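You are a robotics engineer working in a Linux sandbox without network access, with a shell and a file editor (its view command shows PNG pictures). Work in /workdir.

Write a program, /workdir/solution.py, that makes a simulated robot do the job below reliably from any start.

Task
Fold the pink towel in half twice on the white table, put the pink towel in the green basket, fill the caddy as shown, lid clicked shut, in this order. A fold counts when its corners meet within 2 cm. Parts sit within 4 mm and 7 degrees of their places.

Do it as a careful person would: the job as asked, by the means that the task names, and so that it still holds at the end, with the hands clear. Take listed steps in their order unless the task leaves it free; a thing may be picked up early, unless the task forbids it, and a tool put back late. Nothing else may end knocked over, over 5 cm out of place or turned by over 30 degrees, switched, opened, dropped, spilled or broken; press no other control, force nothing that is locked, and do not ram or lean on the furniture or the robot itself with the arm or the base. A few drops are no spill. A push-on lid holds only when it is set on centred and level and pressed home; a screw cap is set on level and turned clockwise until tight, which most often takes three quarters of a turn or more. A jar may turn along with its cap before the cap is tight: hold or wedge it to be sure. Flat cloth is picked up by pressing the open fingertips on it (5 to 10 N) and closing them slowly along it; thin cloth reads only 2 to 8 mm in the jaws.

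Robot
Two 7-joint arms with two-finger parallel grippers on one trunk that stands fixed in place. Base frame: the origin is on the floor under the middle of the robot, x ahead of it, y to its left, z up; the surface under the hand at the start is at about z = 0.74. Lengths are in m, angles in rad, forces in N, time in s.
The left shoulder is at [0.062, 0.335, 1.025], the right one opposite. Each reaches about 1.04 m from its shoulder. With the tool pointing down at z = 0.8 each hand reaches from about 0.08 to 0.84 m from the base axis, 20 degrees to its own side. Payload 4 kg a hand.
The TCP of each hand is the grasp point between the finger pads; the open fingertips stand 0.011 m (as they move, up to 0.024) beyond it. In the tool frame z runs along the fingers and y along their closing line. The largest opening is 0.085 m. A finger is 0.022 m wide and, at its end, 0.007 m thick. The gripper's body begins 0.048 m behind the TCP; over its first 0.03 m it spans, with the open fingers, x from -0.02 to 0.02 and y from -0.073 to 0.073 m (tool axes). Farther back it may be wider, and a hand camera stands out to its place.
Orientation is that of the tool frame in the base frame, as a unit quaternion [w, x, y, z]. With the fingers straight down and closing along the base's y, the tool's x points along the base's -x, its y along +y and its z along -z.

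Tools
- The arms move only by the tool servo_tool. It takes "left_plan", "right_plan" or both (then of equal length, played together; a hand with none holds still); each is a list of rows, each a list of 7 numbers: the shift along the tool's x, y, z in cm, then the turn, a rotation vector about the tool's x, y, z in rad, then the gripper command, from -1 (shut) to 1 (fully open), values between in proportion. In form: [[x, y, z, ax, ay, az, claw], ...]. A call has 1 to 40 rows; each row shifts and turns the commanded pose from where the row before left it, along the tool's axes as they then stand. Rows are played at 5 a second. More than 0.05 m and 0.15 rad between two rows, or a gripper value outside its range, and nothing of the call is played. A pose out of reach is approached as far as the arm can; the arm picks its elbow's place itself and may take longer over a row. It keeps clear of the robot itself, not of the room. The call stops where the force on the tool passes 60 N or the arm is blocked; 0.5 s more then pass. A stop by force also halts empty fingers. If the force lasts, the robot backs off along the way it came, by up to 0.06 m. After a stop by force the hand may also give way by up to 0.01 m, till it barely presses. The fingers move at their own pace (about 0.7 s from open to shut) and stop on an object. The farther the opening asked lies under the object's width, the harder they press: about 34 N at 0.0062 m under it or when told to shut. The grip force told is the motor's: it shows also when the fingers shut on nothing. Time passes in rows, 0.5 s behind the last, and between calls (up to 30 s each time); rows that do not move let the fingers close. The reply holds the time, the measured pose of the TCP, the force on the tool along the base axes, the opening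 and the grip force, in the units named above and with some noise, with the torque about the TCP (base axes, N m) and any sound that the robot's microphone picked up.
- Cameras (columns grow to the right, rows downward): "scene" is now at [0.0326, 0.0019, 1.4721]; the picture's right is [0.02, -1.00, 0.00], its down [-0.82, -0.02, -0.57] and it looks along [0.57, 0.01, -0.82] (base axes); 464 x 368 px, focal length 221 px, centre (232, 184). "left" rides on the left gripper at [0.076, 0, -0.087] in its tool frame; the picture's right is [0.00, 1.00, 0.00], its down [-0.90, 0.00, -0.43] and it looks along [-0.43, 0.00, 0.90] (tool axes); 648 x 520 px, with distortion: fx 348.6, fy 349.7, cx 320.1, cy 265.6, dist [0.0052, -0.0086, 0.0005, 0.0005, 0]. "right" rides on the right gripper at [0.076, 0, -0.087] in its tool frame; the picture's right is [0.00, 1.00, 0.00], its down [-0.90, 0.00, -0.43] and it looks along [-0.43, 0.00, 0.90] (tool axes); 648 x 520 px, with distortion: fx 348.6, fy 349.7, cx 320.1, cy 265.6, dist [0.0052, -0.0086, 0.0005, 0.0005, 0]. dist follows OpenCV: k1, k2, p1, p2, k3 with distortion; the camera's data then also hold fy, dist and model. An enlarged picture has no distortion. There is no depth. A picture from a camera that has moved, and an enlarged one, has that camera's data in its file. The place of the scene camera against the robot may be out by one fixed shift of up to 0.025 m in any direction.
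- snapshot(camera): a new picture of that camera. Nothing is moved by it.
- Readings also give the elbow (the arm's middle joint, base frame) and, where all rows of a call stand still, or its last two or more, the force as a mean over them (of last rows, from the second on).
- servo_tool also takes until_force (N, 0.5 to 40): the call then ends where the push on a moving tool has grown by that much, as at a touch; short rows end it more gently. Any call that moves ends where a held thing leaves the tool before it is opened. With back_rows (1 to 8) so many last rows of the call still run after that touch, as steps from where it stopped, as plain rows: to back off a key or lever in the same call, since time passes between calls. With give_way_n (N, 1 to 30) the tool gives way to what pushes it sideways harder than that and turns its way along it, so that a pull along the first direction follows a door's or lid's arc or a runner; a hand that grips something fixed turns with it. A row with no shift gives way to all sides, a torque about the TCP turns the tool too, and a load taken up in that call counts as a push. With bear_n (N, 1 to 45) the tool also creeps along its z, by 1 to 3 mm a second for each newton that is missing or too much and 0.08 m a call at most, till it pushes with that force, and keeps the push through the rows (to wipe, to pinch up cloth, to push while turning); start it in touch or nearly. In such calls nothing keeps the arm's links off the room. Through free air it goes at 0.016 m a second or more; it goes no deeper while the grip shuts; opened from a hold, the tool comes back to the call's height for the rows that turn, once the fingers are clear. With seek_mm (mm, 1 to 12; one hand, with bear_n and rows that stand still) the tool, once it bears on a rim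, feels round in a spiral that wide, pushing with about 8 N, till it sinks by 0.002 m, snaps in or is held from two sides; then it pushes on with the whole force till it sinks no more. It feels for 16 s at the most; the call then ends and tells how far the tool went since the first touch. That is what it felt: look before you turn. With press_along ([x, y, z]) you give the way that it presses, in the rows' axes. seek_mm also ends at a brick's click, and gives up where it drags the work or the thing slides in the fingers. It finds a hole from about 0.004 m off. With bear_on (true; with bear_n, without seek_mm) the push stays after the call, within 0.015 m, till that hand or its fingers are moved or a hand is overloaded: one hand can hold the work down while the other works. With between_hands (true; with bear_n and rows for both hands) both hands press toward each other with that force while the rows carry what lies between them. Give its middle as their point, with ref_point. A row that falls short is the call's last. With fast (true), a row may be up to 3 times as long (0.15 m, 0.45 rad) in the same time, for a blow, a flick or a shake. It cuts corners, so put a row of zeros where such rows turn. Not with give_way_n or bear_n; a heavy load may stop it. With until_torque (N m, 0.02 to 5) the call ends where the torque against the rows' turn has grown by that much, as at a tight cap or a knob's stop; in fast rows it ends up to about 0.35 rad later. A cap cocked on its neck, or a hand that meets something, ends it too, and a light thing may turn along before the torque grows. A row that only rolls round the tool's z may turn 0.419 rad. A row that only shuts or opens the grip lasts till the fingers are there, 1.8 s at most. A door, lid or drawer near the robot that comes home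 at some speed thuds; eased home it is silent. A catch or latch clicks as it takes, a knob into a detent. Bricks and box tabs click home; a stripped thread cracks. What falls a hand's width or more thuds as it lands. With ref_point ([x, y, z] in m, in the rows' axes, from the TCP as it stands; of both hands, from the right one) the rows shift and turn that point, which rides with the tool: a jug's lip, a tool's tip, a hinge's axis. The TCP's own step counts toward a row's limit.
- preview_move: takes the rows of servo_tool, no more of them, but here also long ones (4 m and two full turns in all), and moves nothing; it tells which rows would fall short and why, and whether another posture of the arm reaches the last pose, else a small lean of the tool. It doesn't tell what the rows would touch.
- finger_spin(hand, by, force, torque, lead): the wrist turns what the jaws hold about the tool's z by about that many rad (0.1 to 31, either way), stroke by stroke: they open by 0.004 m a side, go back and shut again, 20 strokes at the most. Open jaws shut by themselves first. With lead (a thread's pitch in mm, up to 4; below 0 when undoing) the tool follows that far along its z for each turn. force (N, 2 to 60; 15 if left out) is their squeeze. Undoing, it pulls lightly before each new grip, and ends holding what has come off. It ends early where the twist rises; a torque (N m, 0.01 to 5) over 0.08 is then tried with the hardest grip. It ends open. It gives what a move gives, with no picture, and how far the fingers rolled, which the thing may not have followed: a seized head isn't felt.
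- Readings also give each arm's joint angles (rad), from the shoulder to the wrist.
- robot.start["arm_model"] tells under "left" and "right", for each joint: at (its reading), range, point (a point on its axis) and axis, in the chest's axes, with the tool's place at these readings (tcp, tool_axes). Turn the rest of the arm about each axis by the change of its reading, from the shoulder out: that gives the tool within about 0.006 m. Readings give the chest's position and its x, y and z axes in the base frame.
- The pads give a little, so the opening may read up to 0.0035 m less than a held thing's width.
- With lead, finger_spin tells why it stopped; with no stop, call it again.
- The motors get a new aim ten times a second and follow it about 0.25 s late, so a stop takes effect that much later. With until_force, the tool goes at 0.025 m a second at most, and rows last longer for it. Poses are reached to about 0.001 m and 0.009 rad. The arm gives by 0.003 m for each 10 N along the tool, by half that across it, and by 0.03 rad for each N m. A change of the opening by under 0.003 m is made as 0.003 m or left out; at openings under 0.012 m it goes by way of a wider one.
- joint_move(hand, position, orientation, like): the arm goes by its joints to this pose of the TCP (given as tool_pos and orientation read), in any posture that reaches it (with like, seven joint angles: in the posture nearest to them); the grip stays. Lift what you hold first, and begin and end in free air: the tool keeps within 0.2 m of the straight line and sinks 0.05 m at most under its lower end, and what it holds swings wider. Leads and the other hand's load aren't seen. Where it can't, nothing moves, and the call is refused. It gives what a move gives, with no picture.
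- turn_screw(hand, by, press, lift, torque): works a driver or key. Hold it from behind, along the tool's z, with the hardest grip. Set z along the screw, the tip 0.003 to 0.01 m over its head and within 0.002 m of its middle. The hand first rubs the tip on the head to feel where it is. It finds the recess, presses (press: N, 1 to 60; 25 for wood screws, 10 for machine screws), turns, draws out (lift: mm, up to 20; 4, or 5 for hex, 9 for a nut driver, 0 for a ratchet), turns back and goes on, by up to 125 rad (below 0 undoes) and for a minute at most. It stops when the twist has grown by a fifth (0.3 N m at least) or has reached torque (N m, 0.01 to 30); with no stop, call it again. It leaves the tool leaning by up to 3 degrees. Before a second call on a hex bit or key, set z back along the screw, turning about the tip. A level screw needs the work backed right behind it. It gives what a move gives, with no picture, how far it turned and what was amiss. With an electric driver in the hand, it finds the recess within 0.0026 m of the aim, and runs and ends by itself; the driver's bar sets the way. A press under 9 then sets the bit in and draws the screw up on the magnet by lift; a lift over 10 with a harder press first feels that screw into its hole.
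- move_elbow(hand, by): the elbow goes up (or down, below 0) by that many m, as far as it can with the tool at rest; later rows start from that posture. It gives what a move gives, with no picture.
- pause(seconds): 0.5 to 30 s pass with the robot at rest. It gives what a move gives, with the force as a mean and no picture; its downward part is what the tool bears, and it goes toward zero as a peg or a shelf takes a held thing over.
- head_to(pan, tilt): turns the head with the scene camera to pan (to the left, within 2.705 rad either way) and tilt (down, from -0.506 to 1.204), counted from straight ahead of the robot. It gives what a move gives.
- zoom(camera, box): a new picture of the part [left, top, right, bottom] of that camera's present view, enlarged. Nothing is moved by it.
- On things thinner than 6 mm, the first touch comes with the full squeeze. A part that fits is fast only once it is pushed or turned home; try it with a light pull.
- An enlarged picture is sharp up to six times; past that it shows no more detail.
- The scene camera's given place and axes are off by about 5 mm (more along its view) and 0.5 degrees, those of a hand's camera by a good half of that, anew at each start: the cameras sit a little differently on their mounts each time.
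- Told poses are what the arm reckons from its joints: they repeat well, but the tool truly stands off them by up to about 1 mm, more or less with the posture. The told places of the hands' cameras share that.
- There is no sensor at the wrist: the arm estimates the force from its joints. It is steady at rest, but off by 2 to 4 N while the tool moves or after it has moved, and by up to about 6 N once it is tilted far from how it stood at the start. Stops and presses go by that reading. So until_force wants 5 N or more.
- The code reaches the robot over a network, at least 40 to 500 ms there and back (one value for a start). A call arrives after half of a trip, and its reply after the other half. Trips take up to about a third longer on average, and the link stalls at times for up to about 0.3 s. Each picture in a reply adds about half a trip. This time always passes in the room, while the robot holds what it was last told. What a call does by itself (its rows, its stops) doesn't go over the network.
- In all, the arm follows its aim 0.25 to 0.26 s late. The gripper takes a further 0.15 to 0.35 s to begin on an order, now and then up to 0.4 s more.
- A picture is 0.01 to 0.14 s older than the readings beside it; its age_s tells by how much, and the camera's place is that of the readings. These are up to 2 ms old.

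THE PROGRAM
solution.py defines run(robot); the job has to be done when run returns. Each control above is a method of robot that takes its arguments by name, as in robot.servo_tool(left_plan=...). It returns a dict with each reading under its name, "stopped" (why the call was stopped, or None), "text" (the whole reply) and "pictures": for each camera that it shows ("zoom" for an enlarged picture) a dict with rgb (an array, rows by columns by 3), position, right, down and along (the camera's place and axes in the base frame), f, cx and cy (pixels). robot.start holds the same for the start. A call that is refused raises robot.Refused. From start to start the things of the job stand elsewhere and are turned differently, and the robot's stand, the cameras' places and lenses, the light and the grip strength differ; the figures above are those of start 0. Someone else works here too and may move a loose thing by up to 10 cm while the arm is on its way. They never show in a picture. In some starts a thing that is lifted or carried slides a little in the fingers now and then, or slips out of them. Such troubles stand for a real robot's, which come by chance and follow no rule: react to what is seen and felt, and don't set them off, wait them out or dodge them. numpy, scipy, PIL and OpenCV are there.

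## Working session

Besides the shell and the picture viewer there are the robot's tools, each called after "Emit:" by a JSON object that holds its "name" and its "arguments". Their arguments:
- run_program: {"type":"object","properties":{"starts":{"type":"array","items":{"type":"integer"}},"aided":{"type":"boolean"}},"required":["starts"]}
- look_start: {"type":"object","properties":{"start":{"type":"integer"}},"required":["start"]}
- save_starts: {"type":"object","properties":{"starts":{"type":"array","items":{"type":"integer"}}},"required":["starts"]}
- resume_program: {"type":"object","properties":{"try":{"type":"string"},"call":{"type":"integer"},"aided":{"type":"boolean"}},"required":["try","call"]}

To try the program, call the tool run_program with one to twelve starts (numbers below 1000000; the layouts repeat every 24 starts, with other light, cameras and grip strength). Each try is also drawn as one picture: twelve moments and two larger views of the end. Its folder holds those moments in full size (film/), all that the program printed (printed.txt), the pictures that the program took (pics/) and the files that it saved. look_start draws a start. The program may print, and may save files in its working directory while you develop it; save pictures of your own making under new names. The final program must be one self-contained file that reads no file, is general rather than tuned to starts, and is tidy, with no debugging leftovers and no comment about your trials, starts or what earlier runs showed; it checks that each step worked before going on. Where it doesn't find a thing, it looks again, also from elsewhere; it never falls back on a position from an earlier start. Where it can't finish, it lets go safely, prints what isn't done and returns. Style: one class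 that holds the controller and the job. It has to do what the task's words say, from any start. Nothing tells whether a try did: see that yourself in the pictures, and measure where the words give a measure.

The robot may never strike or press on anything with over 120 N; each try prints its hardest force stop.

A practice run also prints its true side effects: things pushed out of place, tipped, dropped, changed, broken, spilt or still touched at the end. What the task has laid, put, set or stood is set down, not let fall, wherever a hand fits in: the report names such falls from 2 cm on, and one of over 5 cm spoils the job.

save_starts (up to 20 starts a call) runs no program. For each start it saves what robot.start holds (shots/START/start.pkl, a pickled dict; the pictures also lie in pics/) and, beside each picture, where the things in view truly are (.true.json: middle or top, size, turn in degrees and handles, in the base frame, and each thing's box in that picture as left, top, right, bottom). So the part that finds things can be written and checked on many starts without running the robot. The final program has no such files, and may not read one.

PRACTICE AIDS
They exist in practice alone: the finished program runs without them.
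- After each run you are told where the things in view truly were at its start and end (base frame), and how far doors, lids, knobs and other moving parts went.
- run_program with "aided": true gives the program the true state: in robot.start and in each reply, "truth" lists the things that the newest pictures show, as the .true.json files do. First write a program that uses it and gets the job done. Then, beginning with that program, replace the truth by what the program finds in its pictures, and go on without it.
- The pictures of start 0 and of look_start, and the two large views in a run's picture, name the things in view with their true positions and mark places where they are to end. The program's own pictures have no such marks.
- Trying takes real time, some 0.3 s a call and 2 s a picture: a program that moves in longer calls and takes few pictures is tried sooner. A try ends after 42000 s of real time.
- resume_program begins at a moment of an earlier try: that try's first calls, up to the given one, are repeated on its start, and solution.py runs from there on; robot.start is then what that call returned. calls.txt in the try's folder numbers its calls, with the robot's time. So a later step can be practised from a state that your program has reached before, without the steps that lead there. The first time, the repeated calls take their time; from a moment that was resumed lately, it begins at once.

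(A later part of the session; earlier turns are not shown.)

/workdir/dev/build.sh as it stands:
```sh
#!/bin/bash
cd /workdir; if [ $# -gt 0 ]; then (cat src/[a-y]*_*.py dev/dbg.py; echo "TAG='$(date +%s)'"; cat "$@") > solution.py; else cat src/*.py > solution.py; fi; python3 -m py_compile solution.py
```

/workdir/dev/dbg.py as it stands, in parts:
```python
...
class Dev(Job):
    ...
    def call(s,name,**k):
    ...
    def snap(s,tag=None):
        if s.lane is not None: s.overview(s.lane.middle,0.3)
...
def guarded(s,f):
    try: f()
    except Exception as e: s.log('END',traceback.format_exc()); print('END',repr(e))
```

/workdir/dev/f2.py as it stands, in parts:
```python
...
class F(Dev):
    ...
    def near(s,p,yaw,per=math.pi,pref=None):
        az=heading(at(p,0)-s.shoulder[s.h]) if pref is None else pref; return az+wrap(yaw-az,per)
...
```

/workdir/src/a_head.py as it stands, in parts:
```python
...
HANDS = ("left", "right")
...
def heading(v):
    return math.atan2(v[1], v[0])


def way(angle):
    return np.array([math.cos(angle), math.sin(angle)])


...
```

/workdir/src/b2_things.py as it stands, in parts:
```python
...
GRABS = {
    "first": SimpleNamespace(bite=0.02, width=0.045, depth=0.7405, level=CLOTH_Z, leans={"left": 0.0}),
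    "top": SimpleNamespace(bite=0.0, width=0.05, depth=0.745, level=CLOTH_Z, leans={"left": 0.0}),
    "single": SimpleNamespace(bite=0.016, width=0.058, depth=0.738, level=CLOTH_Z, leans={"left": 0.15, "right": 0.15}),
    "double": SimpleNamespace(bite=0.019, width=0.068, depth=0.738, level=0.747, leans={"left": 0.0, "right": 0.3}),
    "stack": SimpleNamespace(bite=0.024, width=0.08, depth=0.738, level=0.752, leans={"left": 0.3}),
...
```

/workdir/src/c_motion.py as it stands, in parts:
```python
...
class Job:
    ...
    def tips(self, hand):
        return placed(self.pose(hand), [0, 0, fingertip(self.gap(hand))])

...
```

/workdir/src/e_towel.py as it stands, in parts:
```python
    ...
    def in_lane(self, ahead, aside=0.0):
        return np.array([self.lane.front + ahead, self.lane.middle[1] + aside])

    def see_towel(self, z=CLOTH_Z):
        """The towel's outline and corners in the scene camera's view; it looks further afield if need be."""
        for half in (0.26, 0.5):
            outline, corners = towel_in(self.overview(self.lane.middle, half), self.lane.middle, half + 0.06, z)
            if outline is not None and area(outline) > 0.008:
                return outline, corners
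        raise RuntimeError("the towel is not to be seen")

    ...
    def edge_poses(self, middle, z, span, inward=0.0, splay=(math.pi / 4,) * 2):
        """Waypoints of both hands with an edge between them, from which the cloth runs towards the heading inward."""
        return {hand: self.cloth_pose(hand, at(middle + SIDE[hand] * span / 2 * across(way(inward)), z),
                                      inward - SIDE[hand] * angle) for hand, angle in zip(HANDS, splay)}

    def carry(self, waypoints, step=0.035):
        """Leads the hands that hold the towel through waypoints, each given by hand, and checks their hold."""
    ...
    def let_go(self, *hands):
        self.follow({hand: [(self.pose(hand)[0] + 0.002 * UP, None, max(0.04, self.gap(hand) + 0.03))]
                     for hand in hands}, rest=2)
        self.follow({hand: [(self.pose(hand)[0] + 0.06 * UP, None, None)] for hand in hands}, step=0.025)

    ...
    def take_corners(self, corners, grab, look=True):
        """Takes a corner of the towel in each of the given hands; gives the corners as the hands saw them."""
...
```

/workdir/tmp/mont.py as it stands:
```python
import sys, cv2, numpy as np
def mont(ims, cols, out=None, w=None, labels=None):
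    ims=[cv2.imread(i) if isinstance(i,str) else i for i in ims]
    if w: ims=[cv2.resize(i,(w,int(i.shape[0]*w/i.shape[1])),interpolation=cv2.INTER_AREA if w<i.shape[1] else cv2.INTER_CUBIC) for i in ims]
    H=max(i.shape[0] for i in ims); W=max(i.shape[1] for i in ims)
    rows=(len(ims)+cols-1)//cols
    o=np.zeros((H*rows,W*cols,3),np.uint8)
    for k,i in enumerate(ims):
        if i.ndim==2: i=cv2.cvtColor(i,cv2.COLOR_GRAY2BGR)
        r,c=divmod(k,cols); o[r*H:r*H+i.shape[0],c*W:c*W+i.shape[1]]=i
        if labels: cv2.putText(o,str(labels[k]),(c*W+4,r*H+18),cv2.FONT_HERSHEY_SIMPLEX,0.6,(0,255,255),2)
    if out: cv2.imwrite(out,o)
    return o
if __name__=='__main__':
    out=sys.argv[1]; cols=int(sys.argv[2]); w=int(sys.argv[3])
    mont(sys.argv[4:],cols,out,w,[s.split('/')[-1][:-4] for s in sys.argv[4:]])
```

```bash
cd /workdir && ls runs | tail -12; for k in 23 0; do echo "== $k"; grep -v -e best_grip runs/024_start$k/log.txt | cut -c1-230 | head -90; done; cat dev/e6.py
```

```text
020_start9
021_start9
022_start9
023_start9
024_start0
024_start13
024_start18
024_start19
024_start20
024_start23
024_start5
024_start9
== 23
[0 0s r0]  layout 23
[0 0s r0]  survey
[4 18s r42]   TOWEL [0.458 0.153 0.743] [0.354 0.229 0.746] [0.383 0.005 0.745] [0.547 0.114 0.799] open 0.35 top 0.813
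[6 20s r47]   TOWEL [0.458 0.153 0.743] [0.354 0.229 0.746] [0.383 0.005 0.745] [0.547 0.114 0.799] open 0.35 top 0.813
[8 22s r52]   TOWEL [0.458 0.153 0.743] [0.354 0.229 0.746] [0.383 0.005 0.745] [0.547 0.114 0.799] open 0.35 top 0.813
[10 26s r62]    TOWEL [0.458 0.153 0.743] [0.354 0.229 0.746] [0.383 0.005 0.745] [0.547 0.114 0.799] open 0.35 top 0.813
[10 26s r62]   find_basket ([0.3865 0.4835] [0.22 0.248] 0) (0.386 0.478 0.76)
[12 29s r71]    TOWEL [0.458 0.153 0.743] [0.354 0.229 0.746] [0.383 0.005 0.745] [0.547 0.114 0.799] open 0.35 top 0.813
[14 35s r85]    TOWEL [0.458 0.153 0.743] [0.354 0.229 0.746] [0.383 0.005 0.745] [0.547 0.114 0.799] open 0.35 top 0.813
[14 35s r86]   find_parts missing () dish err[1.5 1.3 -2] yaw1 tilt0.0/0; soap err[2.8 0.4 -0.3] yaw1 tilt0.0/0; lid err[1.8 2.2 -0.5] yaw1 tilt0.0/0; mug err[2.5 2.4 -1.2] yaw-31 tilt0.0/0; tube err[3.8 2.1 -0.3] yaw2 tilt0.0/0; 
[14 35s r86]   mark_lane 0.3595 -0.01575 0.29 [0.44 0.1895]
[16 38s r91]   TOWEL [0.458 0.153 0.743] [0.354 0.229 0.746] [0.383 0.005 0.745] [0.547 0.114 0.799] open 0.35 top 0.813
[16 38s r91]  clear_lane
[16 38s r91]   set_aside mug
[16 38s r91]    pick mug
[19 41s r99]      TOWEL [0.458 0.153 0.743] [0.354 0.229 0.746] [0.383 0.005 0.745] [0.547 0.114 0.799] open 0.35 top 0.813
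[19 41s r99]      seen mug err[-0.8 1.9 0] yaw-31 tilt0.0/0
[24 51s r119]      TOWEL [0.458 0.153 0.743] [0.354 0.229 0.746] [0.383 0.005 0.745] [0.547 0.114 0.799] open 0.35 top 0.813
[24 51s r119]      seen mug err[2.5 0.8 0] yaw-31 tilt0.0/0
[27 55s r129]      TOWEL [0.458 0.153 0.743] [0.354 0.229 0.746] [0.383 0.005 0.745] [0.547 0.114 0.799] open 0.35 top 0.813
[27 55s r129]      still_there mug True err[2.5 0.8 0] yaw-31 tilt0.0/0
[27 55s r129]     close_in mug 0 -> 0.3927 [0.5127 -0.0608 0.806]
[33 70s r168]    > servo_tool stopped in row 11 (right hand): the force on the tool changed by as much as was asked; the commanded pose now 
[37 79s r187]  lift_towel
[38 79s r189]   TOWEL [0.458 0.153 0.743] [0.354 0.229 0.746] [0.383 0.005 0.745] [0.547 0.114 0.799] open 0.35 top 0.813
[41 85s r203]     TOWEL [0.458 0.153 0.743] [0.354 0.229 0.746] [0.383 0.005 0.745] [0.547 0.114 0.799] open 0.35 top 0.813
[41 85s r203]    !! seen_anew RuntimeError("the towel's corner is gone")
[41 85s r203]   !! take_corners RuntimeError("the towel's corner is gone")
[41 85s r203]  !! lift_towel RuntimeError("the towel's corner is gone")
[41 85s r203]  END Traceback (most recent call last):
  File "solution.py", line 1525, in guarded
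    try: f()
         ~^^
  File "solution.py", line 1537, in towel
    s.survey(); slid=s.clear_lane(); s.put_in_basket(s.fold_towel())
                                                     ~~~~~~~~~~~~^^
  File "solution.py", line 1075, in fold_towel
    hint, bite = None, self.lift_towel()
                       ~~~~~~~~~~~~~~~^^
  File "solution.py", line 1500, in wrapped
    try: r=f(s,*a,**k)
           ~^^^^^^^^^^
  File "solution.py", line 951, in lift_towel
    seen = self.take_corners({"left": corner}, grab)["left"]
           ~~~~~~~~~~~~~~~~~^^^^^^^^^^^^^^^^^^^^^^^^
  File "solution.py", line 1500, in wrapped
    try: r=f(s,*a,**k)
           ~^^^^^^^^^^
  File "solution.py", line 920, in take_corners
    corners = {hand: self.seen_anew(hand, corner, grab.level) if look else corner
                     ~~~~~~~~~~~~~~^^^^^^^^^^^^^^^^^^^^^^^^^^
  File "solution.py", line 1500, in wrapped
    try: r=f(s,*a,**k)
           ~^^^^^^^^^^
  File "solution.py", line 895, in seen_anew
    raise RuntimeError("the towel's corner is gone")
RuntimeError: the towel's corner is gone

== 0
[0 0s r0]  layout 0
[0 0s r0]  survey
[4 18s r39]   TOWEL [0.515 -0.036 0.743] [0.418 0.044 0.744] [0.443 -0.177 0.743] [0.621 -0.115 0.744] open 0.42 top 0.801
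[6 21s r44]   TOWEL [0.515 -0.036 0.743] [0.418 0.044 0.744] [0.443 -0.177 0.743] [0.621 -0.115 0.744] open 0.42 top 0.801
[8 23s r50]    TOWEL [0.515 -0.036 0.743] [0.418 0.044 0.744] [0.443 -0.177 0.743] [0.621 -0.115 0.744] open 0.42 top 0.801
[8 23s r50]   find_basket ([0.473 0.2225] [0.2167 0.2467] -0.07983) (0.473 0.22 0.76)
[10 26s r56]    TOWEL [0.515 -0.036 0.743] [0.418 0.044 0.744] [0.443 -0.177 0.743] [0.621 -0.115 0.744] open 0.42 top 0.801
[12 31s r69]    TOWEL [0.515 -0.036 0.743] [0.418 0.044 0.744] [0.443 -0.177 0.743] [0.621 -0.115 0.744] open 0.42 top 0.801
[12 31s r70]   find_parts missing () dish err[0.6 2.2 -2.5] yaw-0 tilt0.0/0; soap err[1.5 2.7 0.1] yaw3 tilt0.0/0; lid err[1.7 2.6 -0.4] yaw-2 tilt0.0/0; mug err[1.5 2.1 -1] yaw46 tilt0.0/0; tube err[1.3 5.2 3.2] yaw-1 tilt0.0/0; 
[12 31s r70]   mark_lane 0.09096 -0.1677 0.3647 [0.5147 -0.0384]
[14 34s r77]   TOWEL [0.515 -0.036 0.743] [0.418 0.044 0.744] [0.443 -0.177 0.743] [0.621 -0.115 0.744] open 0.42 top 0.801
[14 34s r77]  clear_lane
[14 34s r77]   set_aside mug
[14 34s r77]    pick mug
[17 38s r86]      TOWEL [0.515 -0.036 0.743] [0.418 0.044 0.744] [0.443 -0.177 0.743] [0.621 -0.115 0.744] open 0.42 top 0.801
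[17 38s r86]      seen mug err[-3 3.1 0] yaw46 tilt0.0/0
[22 48s r108]      TOWEL [0.515 -0.036 0.743] [0.418 0.044 0.744] [0.443 -0.177 0.743] [0.621 -0.115 0.744] open 0.42 top 0.801
[22 48s r109]      seen mug err[-2.8 2.4 0] yaw46 tilt0.0/0
[25 53s r118]      TOWEL [0.515 -0.036 0.743] [0.418 0.044 0.744] [0.443 -0.177 0.743] [0.621 -0.115 0.744] open 0.42 top 0.801
[25 53s r118]      still_there mug True err[-2.8 2.4 0] yaw46 tilt0.0/0
[25 53s r118]     close_in mug 0 -> 0 [0.6536 -0.2614 0.805]
[43 101s r228]    TOWEL [0.515 -0.036 0.743] [0.418 0.044 0.744] [0.443 -0.177 0.743] [0.621 -0.115 0.744] open 0.42 top 0.801
[43 101s r228]   find_basket ([0.4763 0.2896] [0.2167 0.2461] -0.07878) (0.476 0.287 0.76)
[43 101s r228]   mark_lane 0.1584 -0.1677 0.3679 [0.5179 -0.0047]
[43 101s r228]  lift_towel
[45 103s r234]   TOWEL [0.515 -0.036 0.743] [0.418 0.044 0.744] [0.443 -0.177 0.743] [0.621 -0.115 0.744] open 0.42 top 0.801
[48 109s r248]     TOWEL [0.515 -0.036 0.743] [0.418 0.044 0.744] [0.443 -0.177 0.743] [0.621 -0.115 0.744] open 0.42 top 0.801
[48 109s r248]    seen_anew left [0.4627 -0.1813] -> <tip=[0.4441 -0.1778] inward=[-0.0281 0.9996] angle=1.56 flaw=0.0003032>
[51 122s r338]    gather (0.0065) ([0.4432 -0.1434 0.7439])
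[51 122s r338]   take_corners {left:<tip=[0.4441 -0.1778] inward=[-0.0281 0.9996] angle=1.56 flaw=0.0003032>} gaps (0.0065) ([0.4432 -0.1434 0.7439])
[52 130s r391]   carry (0.0043) ([0.4461 0.215 1.189])
[52 130s r391]  move_caddy
[52 130s r391]   pick caddy
[56 137s r436]     TOWEL [0.465 0.15 0.816] [0.375 0.226 0.909] [0.458 0.249 1.196] [0.39 0.208 0.99] open 0.12 top 1.201
[56 137s r437]     seen caddy err[-3 2.9 -0.8] yaw0 tilt0.0/0
[60 143s r475]     TOWEL [0.462 0.148 0.816] [0.376 0.229 0.909] [0.458 0.249 1.196] [0.391 0.208 0.989] open 0.12 top 1.201
[60 143s r475]     seen caddy err[-3.2 2.7 -0.8] yaw0 tilt0.0/0
[63 147s r500]     TOWEL [0.462 0.148 0.816] [0.376 0.229 0.909] [0.458 0.249 1.196] [0.391 0.208 0.989] open 0.12 top 1.201
[63 147s r500]     still_there caddy True err[-3.2 2.7 -0.8] yaw0 tilt0.0/0
[63 147s r501]    close_in caddy 0 -> 3.142 [0.658 -0.0077 0.7503]
[69 163s r597]   > servo_tool stopped in row 11 (right hand): the force on the tool changed by as much as was asked; the commanded pose now 
[73 176s r674]  spread_out 0.035
[74 181s r708]    carry (0.0043) ([0.4875 0.2451 0.9294])
[75 181s r710]    TOWEL [0.499 -0.063 0.743] [0.451 0.116 0.745] [0.498 0.281 0.938] [0.467 0.145 0.777] open 0.34 top 0.942
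[75 181s r711]   trail_tip <tip=[0.5015 -0.0614] inward=[0.0588 0.9983] angle=1.521 flaw=0.0004267>
[78 187s r754]     TOWEL [0.499 -0.063 0.743] [0.451 0.116 0.745] [0.498 0.281 0.938] [0.467 0.145 0.777] open 0.34 top 0.942
[78 187s r754]    seen_anew right [0.5015 -0.0614] -> <tip=[0.4954 -0.062] inward=[0.0246 0.9997] angle=1.551 flaw=0.0002792>
[81 202s r855]    gather (0.0043) ([0.4959 -0.042 0.7412])
[81 202s r855]   take_corners {right:<tip=[0.4954 -0.062] inward=[0.0246 0.9997] angle=1.551 flaw=0.0002792>} gaps (0.0043) ([0.4959 -0.042 0.7412])
[82 207s r898]   carry (0.0043 0.0041) ([0.6271 0.2153 0.7889] [0.627 -0.1545 0.7881])
[83 207s r901]   TOWEL [0.627 -0.174 0.813] [0.471 -0.022 0.745] [0.638 0.252 0.792] [0.473 0.093 0.745] open 0.49 top 0.813
[83 207s r901]   let_go left
[89 217s r960]     TOWEL [0.627 -0.174 0.813] [0.471 -0.023 0.745] [0.661 0.246 0.749] [0.474 0.092 0.745] open 0.54 top 0.813
[89 217s r960]    seen_anew left [0.4733 -0.0175] -> <tip=[0.47 -0.0213] inward=[0.9868 0.1622] angle=1.582 flaw=0.0002194>
[92 227s r1031]    gather (0.0041) ([0.4908 -0.0197 0.7418])
[92 227s r1031]   take_corners {left:<tip=[0.47 -0.0213] inward=[0.9868 0.1622] angle=1.582 flaw=0.0002194>} gaps (0.0041) ([0.4908 -0.0197 0.7418])
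[92 227s r1031]   hang_and_lay 0.215
[93 234s r1104]    carry (0.0041 0.0041) ([0.6521 0.0993 0.8356] [0.6526 -0.1062 0.8377])
[94 236s r1117]   carry (0.0041 0.0041) ([0.667 0.0996 0.7897] [0.6679 -0.1093 0.7899])
[94 236s r1117]   let_go left right
[96 238s r1133]  first_fold
[98 240s r1137]    TOWEL [0.627 -0.045 0.771] [0.672 0.139 0.758] [0.415 0.07 0.752] [0.56 -0.099 0.745] open 0.48 top 0.785
[98 240s r1137]   !! near_corners RuntimeError("the towel's near edge does not lie flat")
[98 240s r1137]  !! first_fold RuntimeError("the towel's near edge does not lie flat")
[98 240s r1137]  let_go left right
[103 252s r1158]  TOWEL [0.627 -0.045 0.771] [0.672 0.139 0.758] [0.415 0.07 0.752] [0.56 -0.099 0.745] open 0.48 top 0.785
[103 252s r1158]  lift_anywhere A
[108 267s r1216]    gather (0.0041) ([0.6051 0.0336 0.7459])
[108 267s r1216]   take_corners {left:<tip=[0.6052 0.0332] inward=[0 -1]>} gaps (0.0041) ([0.6051 0.0336 0.7459])
[109 272s r1246]   carry (0.0041) ([0.4461 0.2166 1.188])
[110 276s r1279]   carry (0.0041) ([0.4874 0.245 0.9295])
[111 276s r1282]   TOWEL [0.527 0.124 0.752] [0.498 0.31 0.787] [0.474 0.279 0.752] [0.446 0.119 0.743] open 0.21 top 0.947
[111 276s r1282]  trail_tip <tip=[0.6601 0.3084] inward=[-0.9386 -0.3449]>
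[111 276s r1282]  let_go left
[113 280s r1299]  lift_towel [0.6601 0.3084]
[115 285s r1310]   TOWEL [0.543 0.129 0.753] [0.508 0.31 0.746] [0.47 0.28 0.747] [0.435 0.116 0.743] open 0.33 top 0.803
[115 285s r1310]   lift_anywhere A
[120 300s r1390]     gather (0.0103) ([0.5118 0.2226 0.7528])
[120 300s r1390]    take_corners {left:<tip=[0.5076 0.2226] inward=[0 -1]>} gaps (0.0103) ([0.5118 0.2226 0.7528])
[121 305s r1421]    carry (0.0096) ([0.449 0.2155 1.183])
[121 305s r1421]  spread_out 0.05
[122 310s r1457]    carry (0.0091) ([0.4874 0.247 0.9288])
[123 310s r1460]    TOWEL [0.482 0.156 0.858] [0.47 0.286 0.854] [0.46 0.326 0.747] [0.473 0.202 0.778] open 0.16 top 0.959
[123 310s r1460]   trail_tip <tip=[0.6739 0.309] inward=[-0.9489 -0.3154]>
[125 316s r1498]    > servo_tool right hand out of reach, approached as far as the arm can: row 23 (row 23: the arm would meet the other arm; s
[126 317s r1508]    > servo_tool right hand out of reach, approached as far as the arm can: row 1 (row 1: the arm would meet the other arm; sho
[127 317s r1511]     TOWEL [0.488 0.168 0.853] [0.467 0.296 0.841] [0.462 0.328 0.747] [0.471 0.201 0.773] open 0.16 top 0.949
[127 317s r1511]    !! seen_anew RuntimeError("the towel's corner is gone")
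[127 317s r1511]   !! take_corners RuntimeError("the towel's corner is gone")
[127 317s r1511]  !! spread_out RuntimeError("the towel's corner is gone")
def edge_grip(s,L,Rr,inward,style):
    e=unit(L-Rr); G={}
    for h,c in (('left',L),('right',Rr)):
        o=SIDE[h]*e; b=unit(inward-o)
        if style==0: p=c+0.012*b; yaw=heading(unit(o+inward))
        if style==1: p=c-0.010*o+0.005*inward; yaw=heading(o)
        if style==2: p=c-0.010*o+0.018*inward; yaw=heading(o)
        if style==3: p=c+0.012*b; yaw=heading(b)
        G[h]=(p,tool_axes(yaw))
    return G
def lay_fold(s,G,V,fold=True):
    xe,ym=s.xe,s.ym
    a0=heading(G['left'][0]-G['right'][0]); m=(G['left'][0]+G['right'][0])/2; half=np.linalg.norm(G['left'][0]-G['right'][0])/2
    rel={h:wrap(yaw_and_lean(G[h][1])[0]-a0) for h in HANDS}; a=math.pi/2; am=a0+wrap(a-a0)/2
    c=np.array([xe+0.14,ym])
    s.run2([s.pair(m,a0,half,0.84,rel),s.pair((m+c)/2,am,half,0.97,rel),s.pair(c,a,half,1.09,rel)])
    D=s.stretch(0.24); half=D/2-0.005; s.corners('hang',0.9,0.35)
    P=lambda x,z:s.pair([xe+x,ym],a,half,z,rel)
    s.run2([P(-0.01,1.10),P(0.01,1.08),P(0.30,0.86)],step=0.035); K=s.corners('laid'); s.pic('laidL','left'); s.show('laid')
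    free=sorted(K,key=lambda k:k[0])[:2]; free=sorted(free,key=lambda k:-k[1]); a=heading(free[0]-free[1]); fm=(free[0]+free[1])[:2]/2; f=way(a-math.pi/2)
    P=lambda x,z:s.pair(fm+x*f,a,half,z,rel)
    ins=[0.012,0.012,0.022,0.012][V%4]
    s.run2([P(0.16,0.875),P(0.08,0.84),P(ins+0.015,0.79),P(ins,0.775)],step=0.03); s.show('folded'); s.pic('foldL','left'); s.corners('held')
    s.release('left','right'); s.pic('relL','left'); s.park(); K=s.corners('fold1'); s.over('o1')
    s.log('ERR1',K[3]-K[0],K[2]-K[1]); return K
def fold2(s,K,V):
    K=K[:,:2]; order=np.argsort(K[:,1]); Rr=K[order[:2]].mean(0); L=K[order[2:]].mean(0); e=unit(L-Rr); f=-across(e)
    two=V<5; ins=[0.008,0.02][V%2]
    if two:
        G={'right':(Rr+0.012*f+ins*e,tool_axes(heading(-f),0.3*f)),'left':(Rr+0.135*f+ins*e,tool_axes(heading(f),-0.15*f))}
        s.follow({'left':[(at(G['left'][0]+0.04*f,0.95),G['left'][1],0.045)]}); s.follow({'right':[(at(G['right'][0]-0.05*f,0.95),G['right'][1],0.045)]})
    else:
        G={'right':(Rr+0.07*f+ins*e,tool_axes(heading(f)))}; s.follow({'right':[(at(G['right'][0],0.95),G['right'][1],0.045)]})
    s.pinch(G,0.045,0.002); s.corners('pin2')
    W=np.linalg.norm(L-Rr)-ins-0.016
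    def P(t,z): return [(at(p+t*e,z)-0.024*R[:,2],R,None) for h,(p,R) in G.items()]
    path=[P(0.03,0.79),P(0.08,0.83),P(W/2+0.01,0.845),P(W-0.055,0.82),P(W-0.012,0.775),P(W,0.758)]
    s.follow({h:[q[i] for q in path] for i,h in enumerate(G)},step=0.03); s.show('folded2',*G); s.corners('held2')
    s.release(*G,w=0.045); s.park(); K=s.corners('fold2'); s.over('o2'); s.log('ERR2',max(np.linalg.norm(p-q) for p in K for q in K))
    return K[:,:2].mean(0),e,f
def basket(s,c,e,f,V):
    h='left'; b=s.bk[:2]; spine=V%2; w=0.06
    if spine: p=c+0.07*f-0.105*e+0.012*e; sg=1
    else: p=c+0.055*f-0.012*e; sg=-1
    R=tool_axes(heading(f)); s.follow({h:[(at(p,0.95),R,w)]}); s.pinch({h:(p,R)},w,0.005); s.pic('pin3',h)
    d=sg*e; q=b-0.05*d
    s.follow({h:[(at(p+0.03*d,0.82),R,None),(at(p+0.05*d,0.93),R,None),(at(b+0.09*d,0.93),R,None)]},step=0.035); s.corners('carry',0.8,0.45)
    s.follow({h:[(at(b+0.085*d,0.885),R,None),(at(b-0.03*d,0.80),R,None),(at(q,0.78),R,None)]},step=0.025); s.show('inb',h)
    s.release(h,w=0.05); s.pic('rel3',h); s.park(); s.szoom('basket',s.bk,0.2); K=np.array(s.T('pink towel')['own_corners']); s.log('ERR3',K.tolist(),max(np.linalg.norm(p-q) for p in K for q in K))
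def run(robot):
    s=C(robot); N=int(os.getcwd().split('start')[-1]); s.setup(); xe,ym=s.xe,s.ym
    if N%24==19:
        V=N//24-3; s.log('variant',V)
        s.caddy(); s.park(); K=s.corners('start')
        G=edge_grip(s,K[3][:2],K[2][:2],across(unit((K[3]-K[2])[:2])),0 if V<8 else 3) 
        e=unit((K[3]-K[2])[:2]); G=edge_grip(s,K[3][:2],K[2][:2],across(e),V%4)
        s.follow({'left':[(at(G['left'][0],0.95),G['left'][1],0.04)]}); s.follow({'right':[(at(G['right'][0],0.95),G['right'][1],0.04)]})
        s.pinch(G,0.04); s.pic('pinL','left'); s.pic('pinR','right')
        K=lay_fold(s,G,V); c,e,f=fold2(s,K,V); basket(s,c,e,f,V//2)
        return
    K=s.corners('start'); mid=np.array(s.T('pink towel')['centre'])
    d=unit((mid-K[2])[:2]); p=K[2][:2]+0.018*d; yaw=s.near_yaw('left',p,heading(d)+math.pi/2); R=tool_axes(yaw)
    s.move('right',np.array([0.36,min(-0.3,ym-0.45),1.1]))
    s.follow({'left':[(at(p,1.0),R,0.04)]}); s.pinch({'left':(p,R)},0.04,(K[2][2]-0.744)); 
    hp=np.array([xe+0.1,min(ym+0.22,0.5),1.22])
    s.follow({'left':[(at(p+0.04*d,0.9),R,None),(at(mid,1.1),s.lean_to_reach('left',at(mid,1.1),yaw),None),(hp,s.lean_to_reach('left',hp,yaw,(0.2,0)),None)]}); s.show('hang','left')
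    s.caddy(); s.move('right',np.array([0.36,ym-0.35,1.1]))
    A=np.array([xe+0.15,ym-0.10]); B=np.array([xe+0.15,ym+0.24]); L=lambda p:(p,s.lean_to_reach('left',p,yaw),None)
    s.follow({'left':[L(at(A,1.19))]},rest=2); s.corners('hang2',0.9,0.35)
    s.follow({'left':[L(at(A+[0,0.02],1.16)),L(at(B,0.95))]}); K=s.corners('kite')
    q=np.array([xe+0.15,ym-0.08,1.0]); s.move('right',q,s.lean_to_reach('right',q,1.57,(0,0.2)),0.06); s.pic('tip','right')
    d=unit(B-K[0][:2]); p=K[0][:2]+0.02*d; R=tool_axes(heading(d))
    s.move('right',at(p,0.9),R); s.pinch({'right':(p,R)},0.06); s.pic('tip2','right')
    a=math.pi/2; rel={'left':yaw-a,'right':0.}; c=np.array([xe+0.12,ym+0.04])
    s.run2([s.pair(c,a,0.16,0.9,rel),s.pair(c,a,0.17,1.02,rel)]); D=s.stretch(0.42); s.corners('diag',0.9,0.35)
    P=lambda x,z:s.pair([xe+x,ym+0.04],a,D/2-0.008,z,rel)
    s.run2([P(0.0,0.99),P(0.02,0.96),P(0.26,0.80),P(0.275,0.785)],step=0.035); s.corners('diaglaid')
    s.release('left','right'); s.park(); K=s.corners('diagflat'); s.over('o0')
    L_,R_=(K[3],K[2]) if K[3][1]>K[2][1] else (K[2],K[3])
    cands=[(K[0],K[1]),(K[2],K[3])]; L_,R_=min(cands,key=lambda c:abs((c[0][1]+c[1][1])/2-ym+0.03))
    if L_[1]<R_[1]: L_,R_=R_,L_
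    e=unit((L_-R_)[:2]); inw=across(e)*np.sign(across(e)@(K.mean(0)-L_)[:2]); G=edge_grip(s,L_[:2],R_[:2],inw,0)
    s.follow({h:[(at(G[h][0],0.95),G[h][1],0.04)] for h in HANDS}); s.pinch(G,0.04); lay_fold(s,G,0)
```

```bash
cd /workdir && ls runs/024_start23/my runs/024_start0/my runs/024_start18/my | grep png | tr '\n' ' '; python3 tmp/mont.py tmp/m.png 3 520 runs/024_start23/my/038*.png runs/024_start23/my/041*.png runs/024_start0/my/075*.png runs/024_start0/my/083*.png runs/024_start0/my/089*.png runs/024_start0/my/098*.png; grep -n -i "stop" runs/024_start0/log.txt | cut -c1-250; cat tmp/t6.py
```

```text
004_turn_head.png 006_turn_head.png 008_find_basket.png 010_find_parts.png 012_find_parts.png 014_turn_head.png 017_locate.png 022_close_in.png 025_close_in.png 043_find_basket.png 045_lift_towel.png 048_seen_anew.png 056_locate.png 060_close_in.png 063_close_in.png 075_trail_tip.png 078_seen_anew.png 083_spread_out.png 089_seen_anew.png 098_near_corners.png 103_fold_towel.png 111_trail_tip.png 115_lift_towel.png 123_trail_tip.png 127_seen_anew.png 136_fold_towel.png 146_trail_tip.png 150_lift_towel.png 158_trail_tip.png 162_seen_anew.png 169_fold_towel.png 177_trail_tip.png 181_lift_towel.png 189_trail_tip.png 193_seen_anew.png 004_turn_head.png 006_turn_head.png 008_find_basket.png 010_find_parts.png 012_find_parts.png 014_turn_head.png 017_locate.png 022_close_in.png 025_close_in.png 037_lift_towel.png 040_seen_anew.png 047_seen_anew.png 055_locate.png 059_close_in.png 062_close_in.png 074_trail_tip.png 077_seen_anew.png 082_spread_out.png 088_fold_towel.png 096_trail_tip.png 100_lift_towel.png 103_seen_anew.png 109_fold_towel.png 120_fold_towel.png 128_trail_tip.png 132_lift_towel.png 140_trail_tip.png 144_seen_anew.png 004_turn_head.png 006_turn_head.png 008_turn_head.png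 010_find_basket.png 012_find_parts.png 014_find_parts.png 016_turn_head.png 019_locate.png 024_close_in.png 027_close_in.png 038_lift_towel.png 041_seen_anew.png 47:[69 163s r597]   > servo_tool stopped in row 11 (right hand): the force on the tool changed by as much as was asked; the commanded pose now 
114:[154 377s r1815]     > servo_tool stopped in row 8 (left hand): the force on the tool changed by as much as was asked; the commanded pose now li
132:[167 409s r2061]  > joint_move the left wrist leant on something, up to 35 N | stopped (left hand): the force on the tool passed its limit at 66 N (the readings are from after the stop) (ha
145:[185 465s r2306]     > servo_tool stopped in row 7 (left hand): the force on the tool changed by as much as was asked; the commanded pose now li
import sys; sys.path.insert(0,'tmp')
from lib import *
import time
def show(p,middle,half,tag,K=None):
    t=time.time(); out,cs=towel_in(p,middle,half); t=time.time()-t
    im=p['rgb'].copy(); S=1
    if out is not None:
        for u,v in project(p,np.column_stack([out,np.full(len(out),CLOTH_Z)]))[::3]: cv2.circle(im,(int(u),int(v)),0,(255,255,0),-1)
    for c in cs:
        a,b=project(p,[at(c.tip,CLOTH_Z),at(c.tip+0.03*c.inward,CLOTH_Z)]).astype(int); cv2.line(im,tuple(map(int,a)),tuple(map(int,b)),(0,255,255),1); cv2.putText(im,'%d %.1f'%(math.degrees(c.angle),c.flaw*1000),tuple(map(int,a)),0,0.45,(0,0,255),1,cv2.LINE_AA)
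    return label(im,tag)
if __name__=='__main__':
    ims=[]
    for f in sys.argv[1:]:
        p=view(f) if os.path.exists(f.split('/my/')[0]+'/moves.pkl') else prepared(load(f)[0]) if 0 else prepared(load(f)[0])
        ims.append(show(p,[0.52,0.05],0.35,f.split('/')[1][:3]+f.split('start')[1].replace('/my','')))
    save('tmp/m.png',mont(ims,4,430))
```

View /workdir/tmp/m.png

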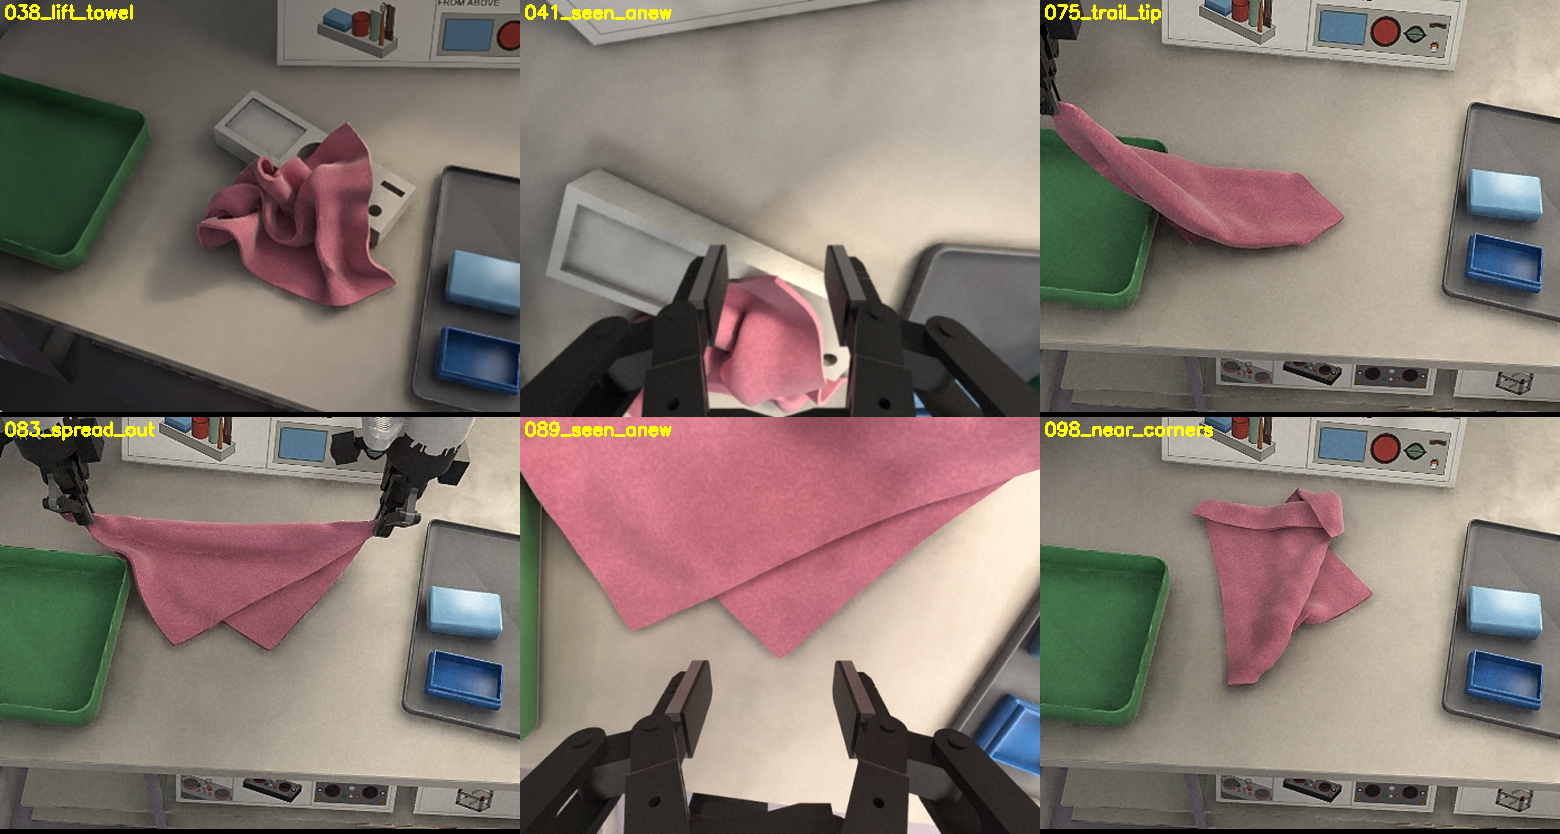

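```bash
cd /workdir && cat > dev/h2.py <<'EOF'
V=0
def run(robot):
    s=Dev(robot)
    s.lane=SimpleNamespace(left=.1584,right=-.1677,front=.3679,middle=np.array([.5179,-.0047])); s.basket=(np.array([.4763,.2896]),np.array([.2167,.2461]),-.079); s.scene_shift=np.array([-.0186,.0035])
    def peek(): s.call('snapshot',camera='scene')
    def go():
        cs=s.see_towel()[1]; near=lambda p:min(cs,key=lambda c:np.linalg.norm(c.tip-p))
        if V==0:
            s.let_go('left'); s.facing={'left':0.,'right':0.}
            s.take_corners({'left':near([.471,-.022])},GRABS['single'])
        span=0.225; splay=(math.pi/4,)*2
        left, right = (s.tips(hand)[:2] for hand in HANDS)
        middle, inward = (left + right) / 2, heading(left - right) - math.pi / 2
        start = min(np.linalg.norm(left - right), span)
        s.carry([s.edge_poses(middle + 0.02 * way(inward), 0.83, start, inward, splay), s.edge_poses((middle + s.in_lane(0.15)) / 2, 0.96, start, inward / 2, splay)]); peek()
        for ahead,z in ((0.12,1.09),(0.1,1.16),(-0.06,1.16),(-0.06,1.0),(0.1,0.93),(0.285,0.835)):
            s.carry([s.edge_poses(s.in_lane(ahead), z, span, 0.0, splay)]); peek()
        s.snap()
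    guarded(s,go)
EOF
dev/build.sh dev/h2.py; sed -n 80,86p runs/024_start0/calls.txt | cut -c1-150
```

```text
80 190.9 s servo_tool
81 201.9 s servo_tool
82 207.4 s servo_tool
83 207.7 s zoom
84 209.3 s servo_tool
85 210.7 s servo_tool
86 212.2 s servo_tool
```

Emit:
{"name": "resume_program", "arguments": {"try": "024_start0", "call": 83, "aided": true}}

```text
start 0: the program ran to its end; ended at 249 s after 26 calls; force stops 0; side effects: towel basket was pushed out of place; hand towel is still touched; picture: runs/025_start0/film.png
truly, at the start (base frame, m): pink towel middle [0.487, -0.048, 0.757], its own corners [[0.515, -0.036, 0.743], [0.418, 0.044, 0.744], [0.443, -0.177, 0.743], [0.621, -0.115, 0.744]], 42% lying open; white table top [0.73, -0.31, 0.74], turned -90.0 degrees; green basket top [0.473, 0.22, 0.744], turned -94.0 degrees; wash caddy middle [0.661, -0.01, 0.758], turned -83.0 degrees; blue soap dish middle [0.439, -0.246, 0.754], turned -102.0 degrees; yellow soap middle [0.416, -0.356, 0.757], turned -102.0 degrees; red tooth mug middle [0.657, -0.263, 0.788], turned 134.0 degrees; toothpaste tube middle [0.496, -0.453, 0.802], turned -17.0 degrees; wooden comb middle [0.559, -0.389, 0.819], turned -102.0 degrees; orange toothbrush middle [0.61, -0.415, 0.833], turned -102.0 degrees; soap dish lid middle [0.532, -0.256, 0.755], turned -96.0 degrees; grey toiletries tray middle [0.521, -0.319, 0.762], turned -102.0 degrees; green basket middle [0.473, 0.22, 0.76], turned -94.0 degrees; wash caddy leaflet middle [0.867, -0.018, 0.873], turned -95.0 degrees
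truly, at the end (base frame, m): pink towel middle [0.605, -0.005, 0.775], its own corners [[0.637, -0.128, 0.859], [0.636, 0.122, 0.848], [0.424, 0.076, 0.743], [0.554, -0.141, 0.746]], 53% lying open; white table top [0.73, -0.31, 0.74], turned -90.0 degrees; green basket top [0.476, 0.287, 0.744], turned -94.0 degrees; wash caddy middle [0.435, -0.661, 0.758], turned -90.0 degrees; blue soap dish middle [0.439, -0.246, 0.754], turned -102.0 degrees; yellow soap middle [0.416, -0.356, 0.757], turned -102.0 degrees; red tooth mug middle [0.584, -0.58, 0.784], turned 45.0 degrees; toothpaste tube middle [0.496, -0.453, 0.802], turned -17.0 degrees; wooden comb middle [0.558, -0.388, 0.819], turned -102.0 degrees; orange toothbrush middle [0.61, -0.415, 0.833], turned -102.0 degrees; soap dish lid middle [0.532, -0.256, 0.755], turned -96.0 degrees; wash caddy leaflet middle [0.867, -0.018, 0.873], turned -95.0 degrees; grey toiletries tray middle [0.521, -0.319, 0.762], turned -102.0 degrees; green basket middle [0.476, 0.287, 0.76], turned -94.0 degrees
```

```bash
cd /workdir && cat runs/025_start0/log.txt | cut -c1-200; python3 - <<'EOF'
import cv2,glob,numpy as np
fs=sorted(glob.glob('runs/025_start0/my/*peek.png')); ims=[cv2.resize(cv2.imread(f)[40:330,90:380],None,fx=1.4,fy=1.4,interpolation=cv2.INTER_CUBIC) for f in fs]
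ims.append(cv2.resize(cv2.imread(sorted(glob.glob('runs/025_start0/my/*snap.png'))[-1]),ims[0].shape[1::-1]))
cv2.imwrite('tmp/m.png',np.vstack([np.hstack(ims[:4]),np.hstack(ims[4:8])]))
EOF
```

```text
[2 208s r9]  TOWEL [0.627 -0.174 0.813] [0.471 -0.022 0.745] [0.638 0.252 0.792] [0.473 0.093 0.745] open 0.49 top 0.813
[2 208s r9]  let_go left
[8 218s r66]    TOWEL [0.627 -0.174 0.813] [0.471 -0.023 0.745] [0.661 0.246 0.749] [0.474 0.092 0.745] open 0.54 top 0.813
[8 218s r66]   seen_anew left [0.4729 -0.0177] -> <tip=[0.47 -0.0209] inward=[0.9877 0.1564] angle=1.578 flaw=0.0002551>
[11 231s r162]   gather (0.0048) ([0.4902 -0.0183 0.7419])
[11 231s r162]  take_corners {left:<tip=[0.47 -0.0209] inward=[0.9877 0.1564] angle=1.578 flaw=0.0002551>} gaps (0.0048) ([0.4902 -0.0183 0.7419])
[12 234s r182]  carry (0.0048 0.0041) ([0.5003 0.0447 0.9575] [0.5758 -0.1343 0.9609])
[13 234s r185]  TOWEL [0.569 -0.152 0.984] [0.482 0.052 0.971] [0.603 0.14 0.743] [0.597 -0.032 0.743] open 0.23 top 0.984
[14 236s r205]  carry (0.0041 0.0041) ([0.4872 0.101 1.091] [0.4866 -0.1094 1.09])
[15 236s r208]  TOWEL [0.473 -0.123 1.114] [0.474 0.115 1.104] [0.519 0.104 0.791] [0.466 -0.064 0.875] open 0.13 top 1.114
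[16 238s r221]  carry (0.0041 0.0043) ([0.4668 0.1029 1.16] [0.4664 -0.112 1.16])
[17 238s r223]  TOWEL [0.453 -0.125 1.183] [0.453 0.117 1.174] [0.505 0.104 0.86] [0.46 -0.067 0.942] open 0.15 top 1.183
[18 241s r241]  carry (0.0041 0.0043) ([0.308 0.104 1.16] [0.3089 -0.1139 1.161])
[19 241s r244]  TOWEL [0.295 -0.127 1.185] [0.294 0.117 1.174] [0.338 0.101 0.86] [0.295 -0.059 0.946] open 0.15 top 1.185
[20 243s r263]  carry (0.0041 0.0043) ([0.3097 0.1061 1.003] [0.3089 -0.1161 1.004])
[21 243s r266]  TOWEL [0.296 -0.129 1.027] [0.296 0.12 1.016] [0.34 0.106 0.743] [0.297 -0.067 0.793] open 0.15 top 1.027
[22 245s r285]  carry (0.0043 0.0043) ([0.465 0.1083 0.9283] [0.4649 -0.1165 0.9276])
[23 245s r288]  TOWEL [0.452 -0.129 0.951] [0.452 0.122 0.942] [0.356 0.104 0.743] [0.467 -0.126 0.747] open 0.28 top 0.951
[24 248s r306]  carry (0.0043 0.0043) ([0.649 0.1082 0.8354] [0.6494 -0.1158 0.8352])
[25 248s r310]  TOWEL [0.637 -0.128 0.859] [0.636 0.122 0.849] [0.424 0.076 0.743] [0.554 -0.141 0.746] open 0.53 top 0.859
[26 248s r315]  TOWEL [0.637 -0.128 0.859] [0.636 0.122 0.848] [0.424 0.076 0.743] [0.554 -0.141 0.746] open 0.53 top 0.859
```

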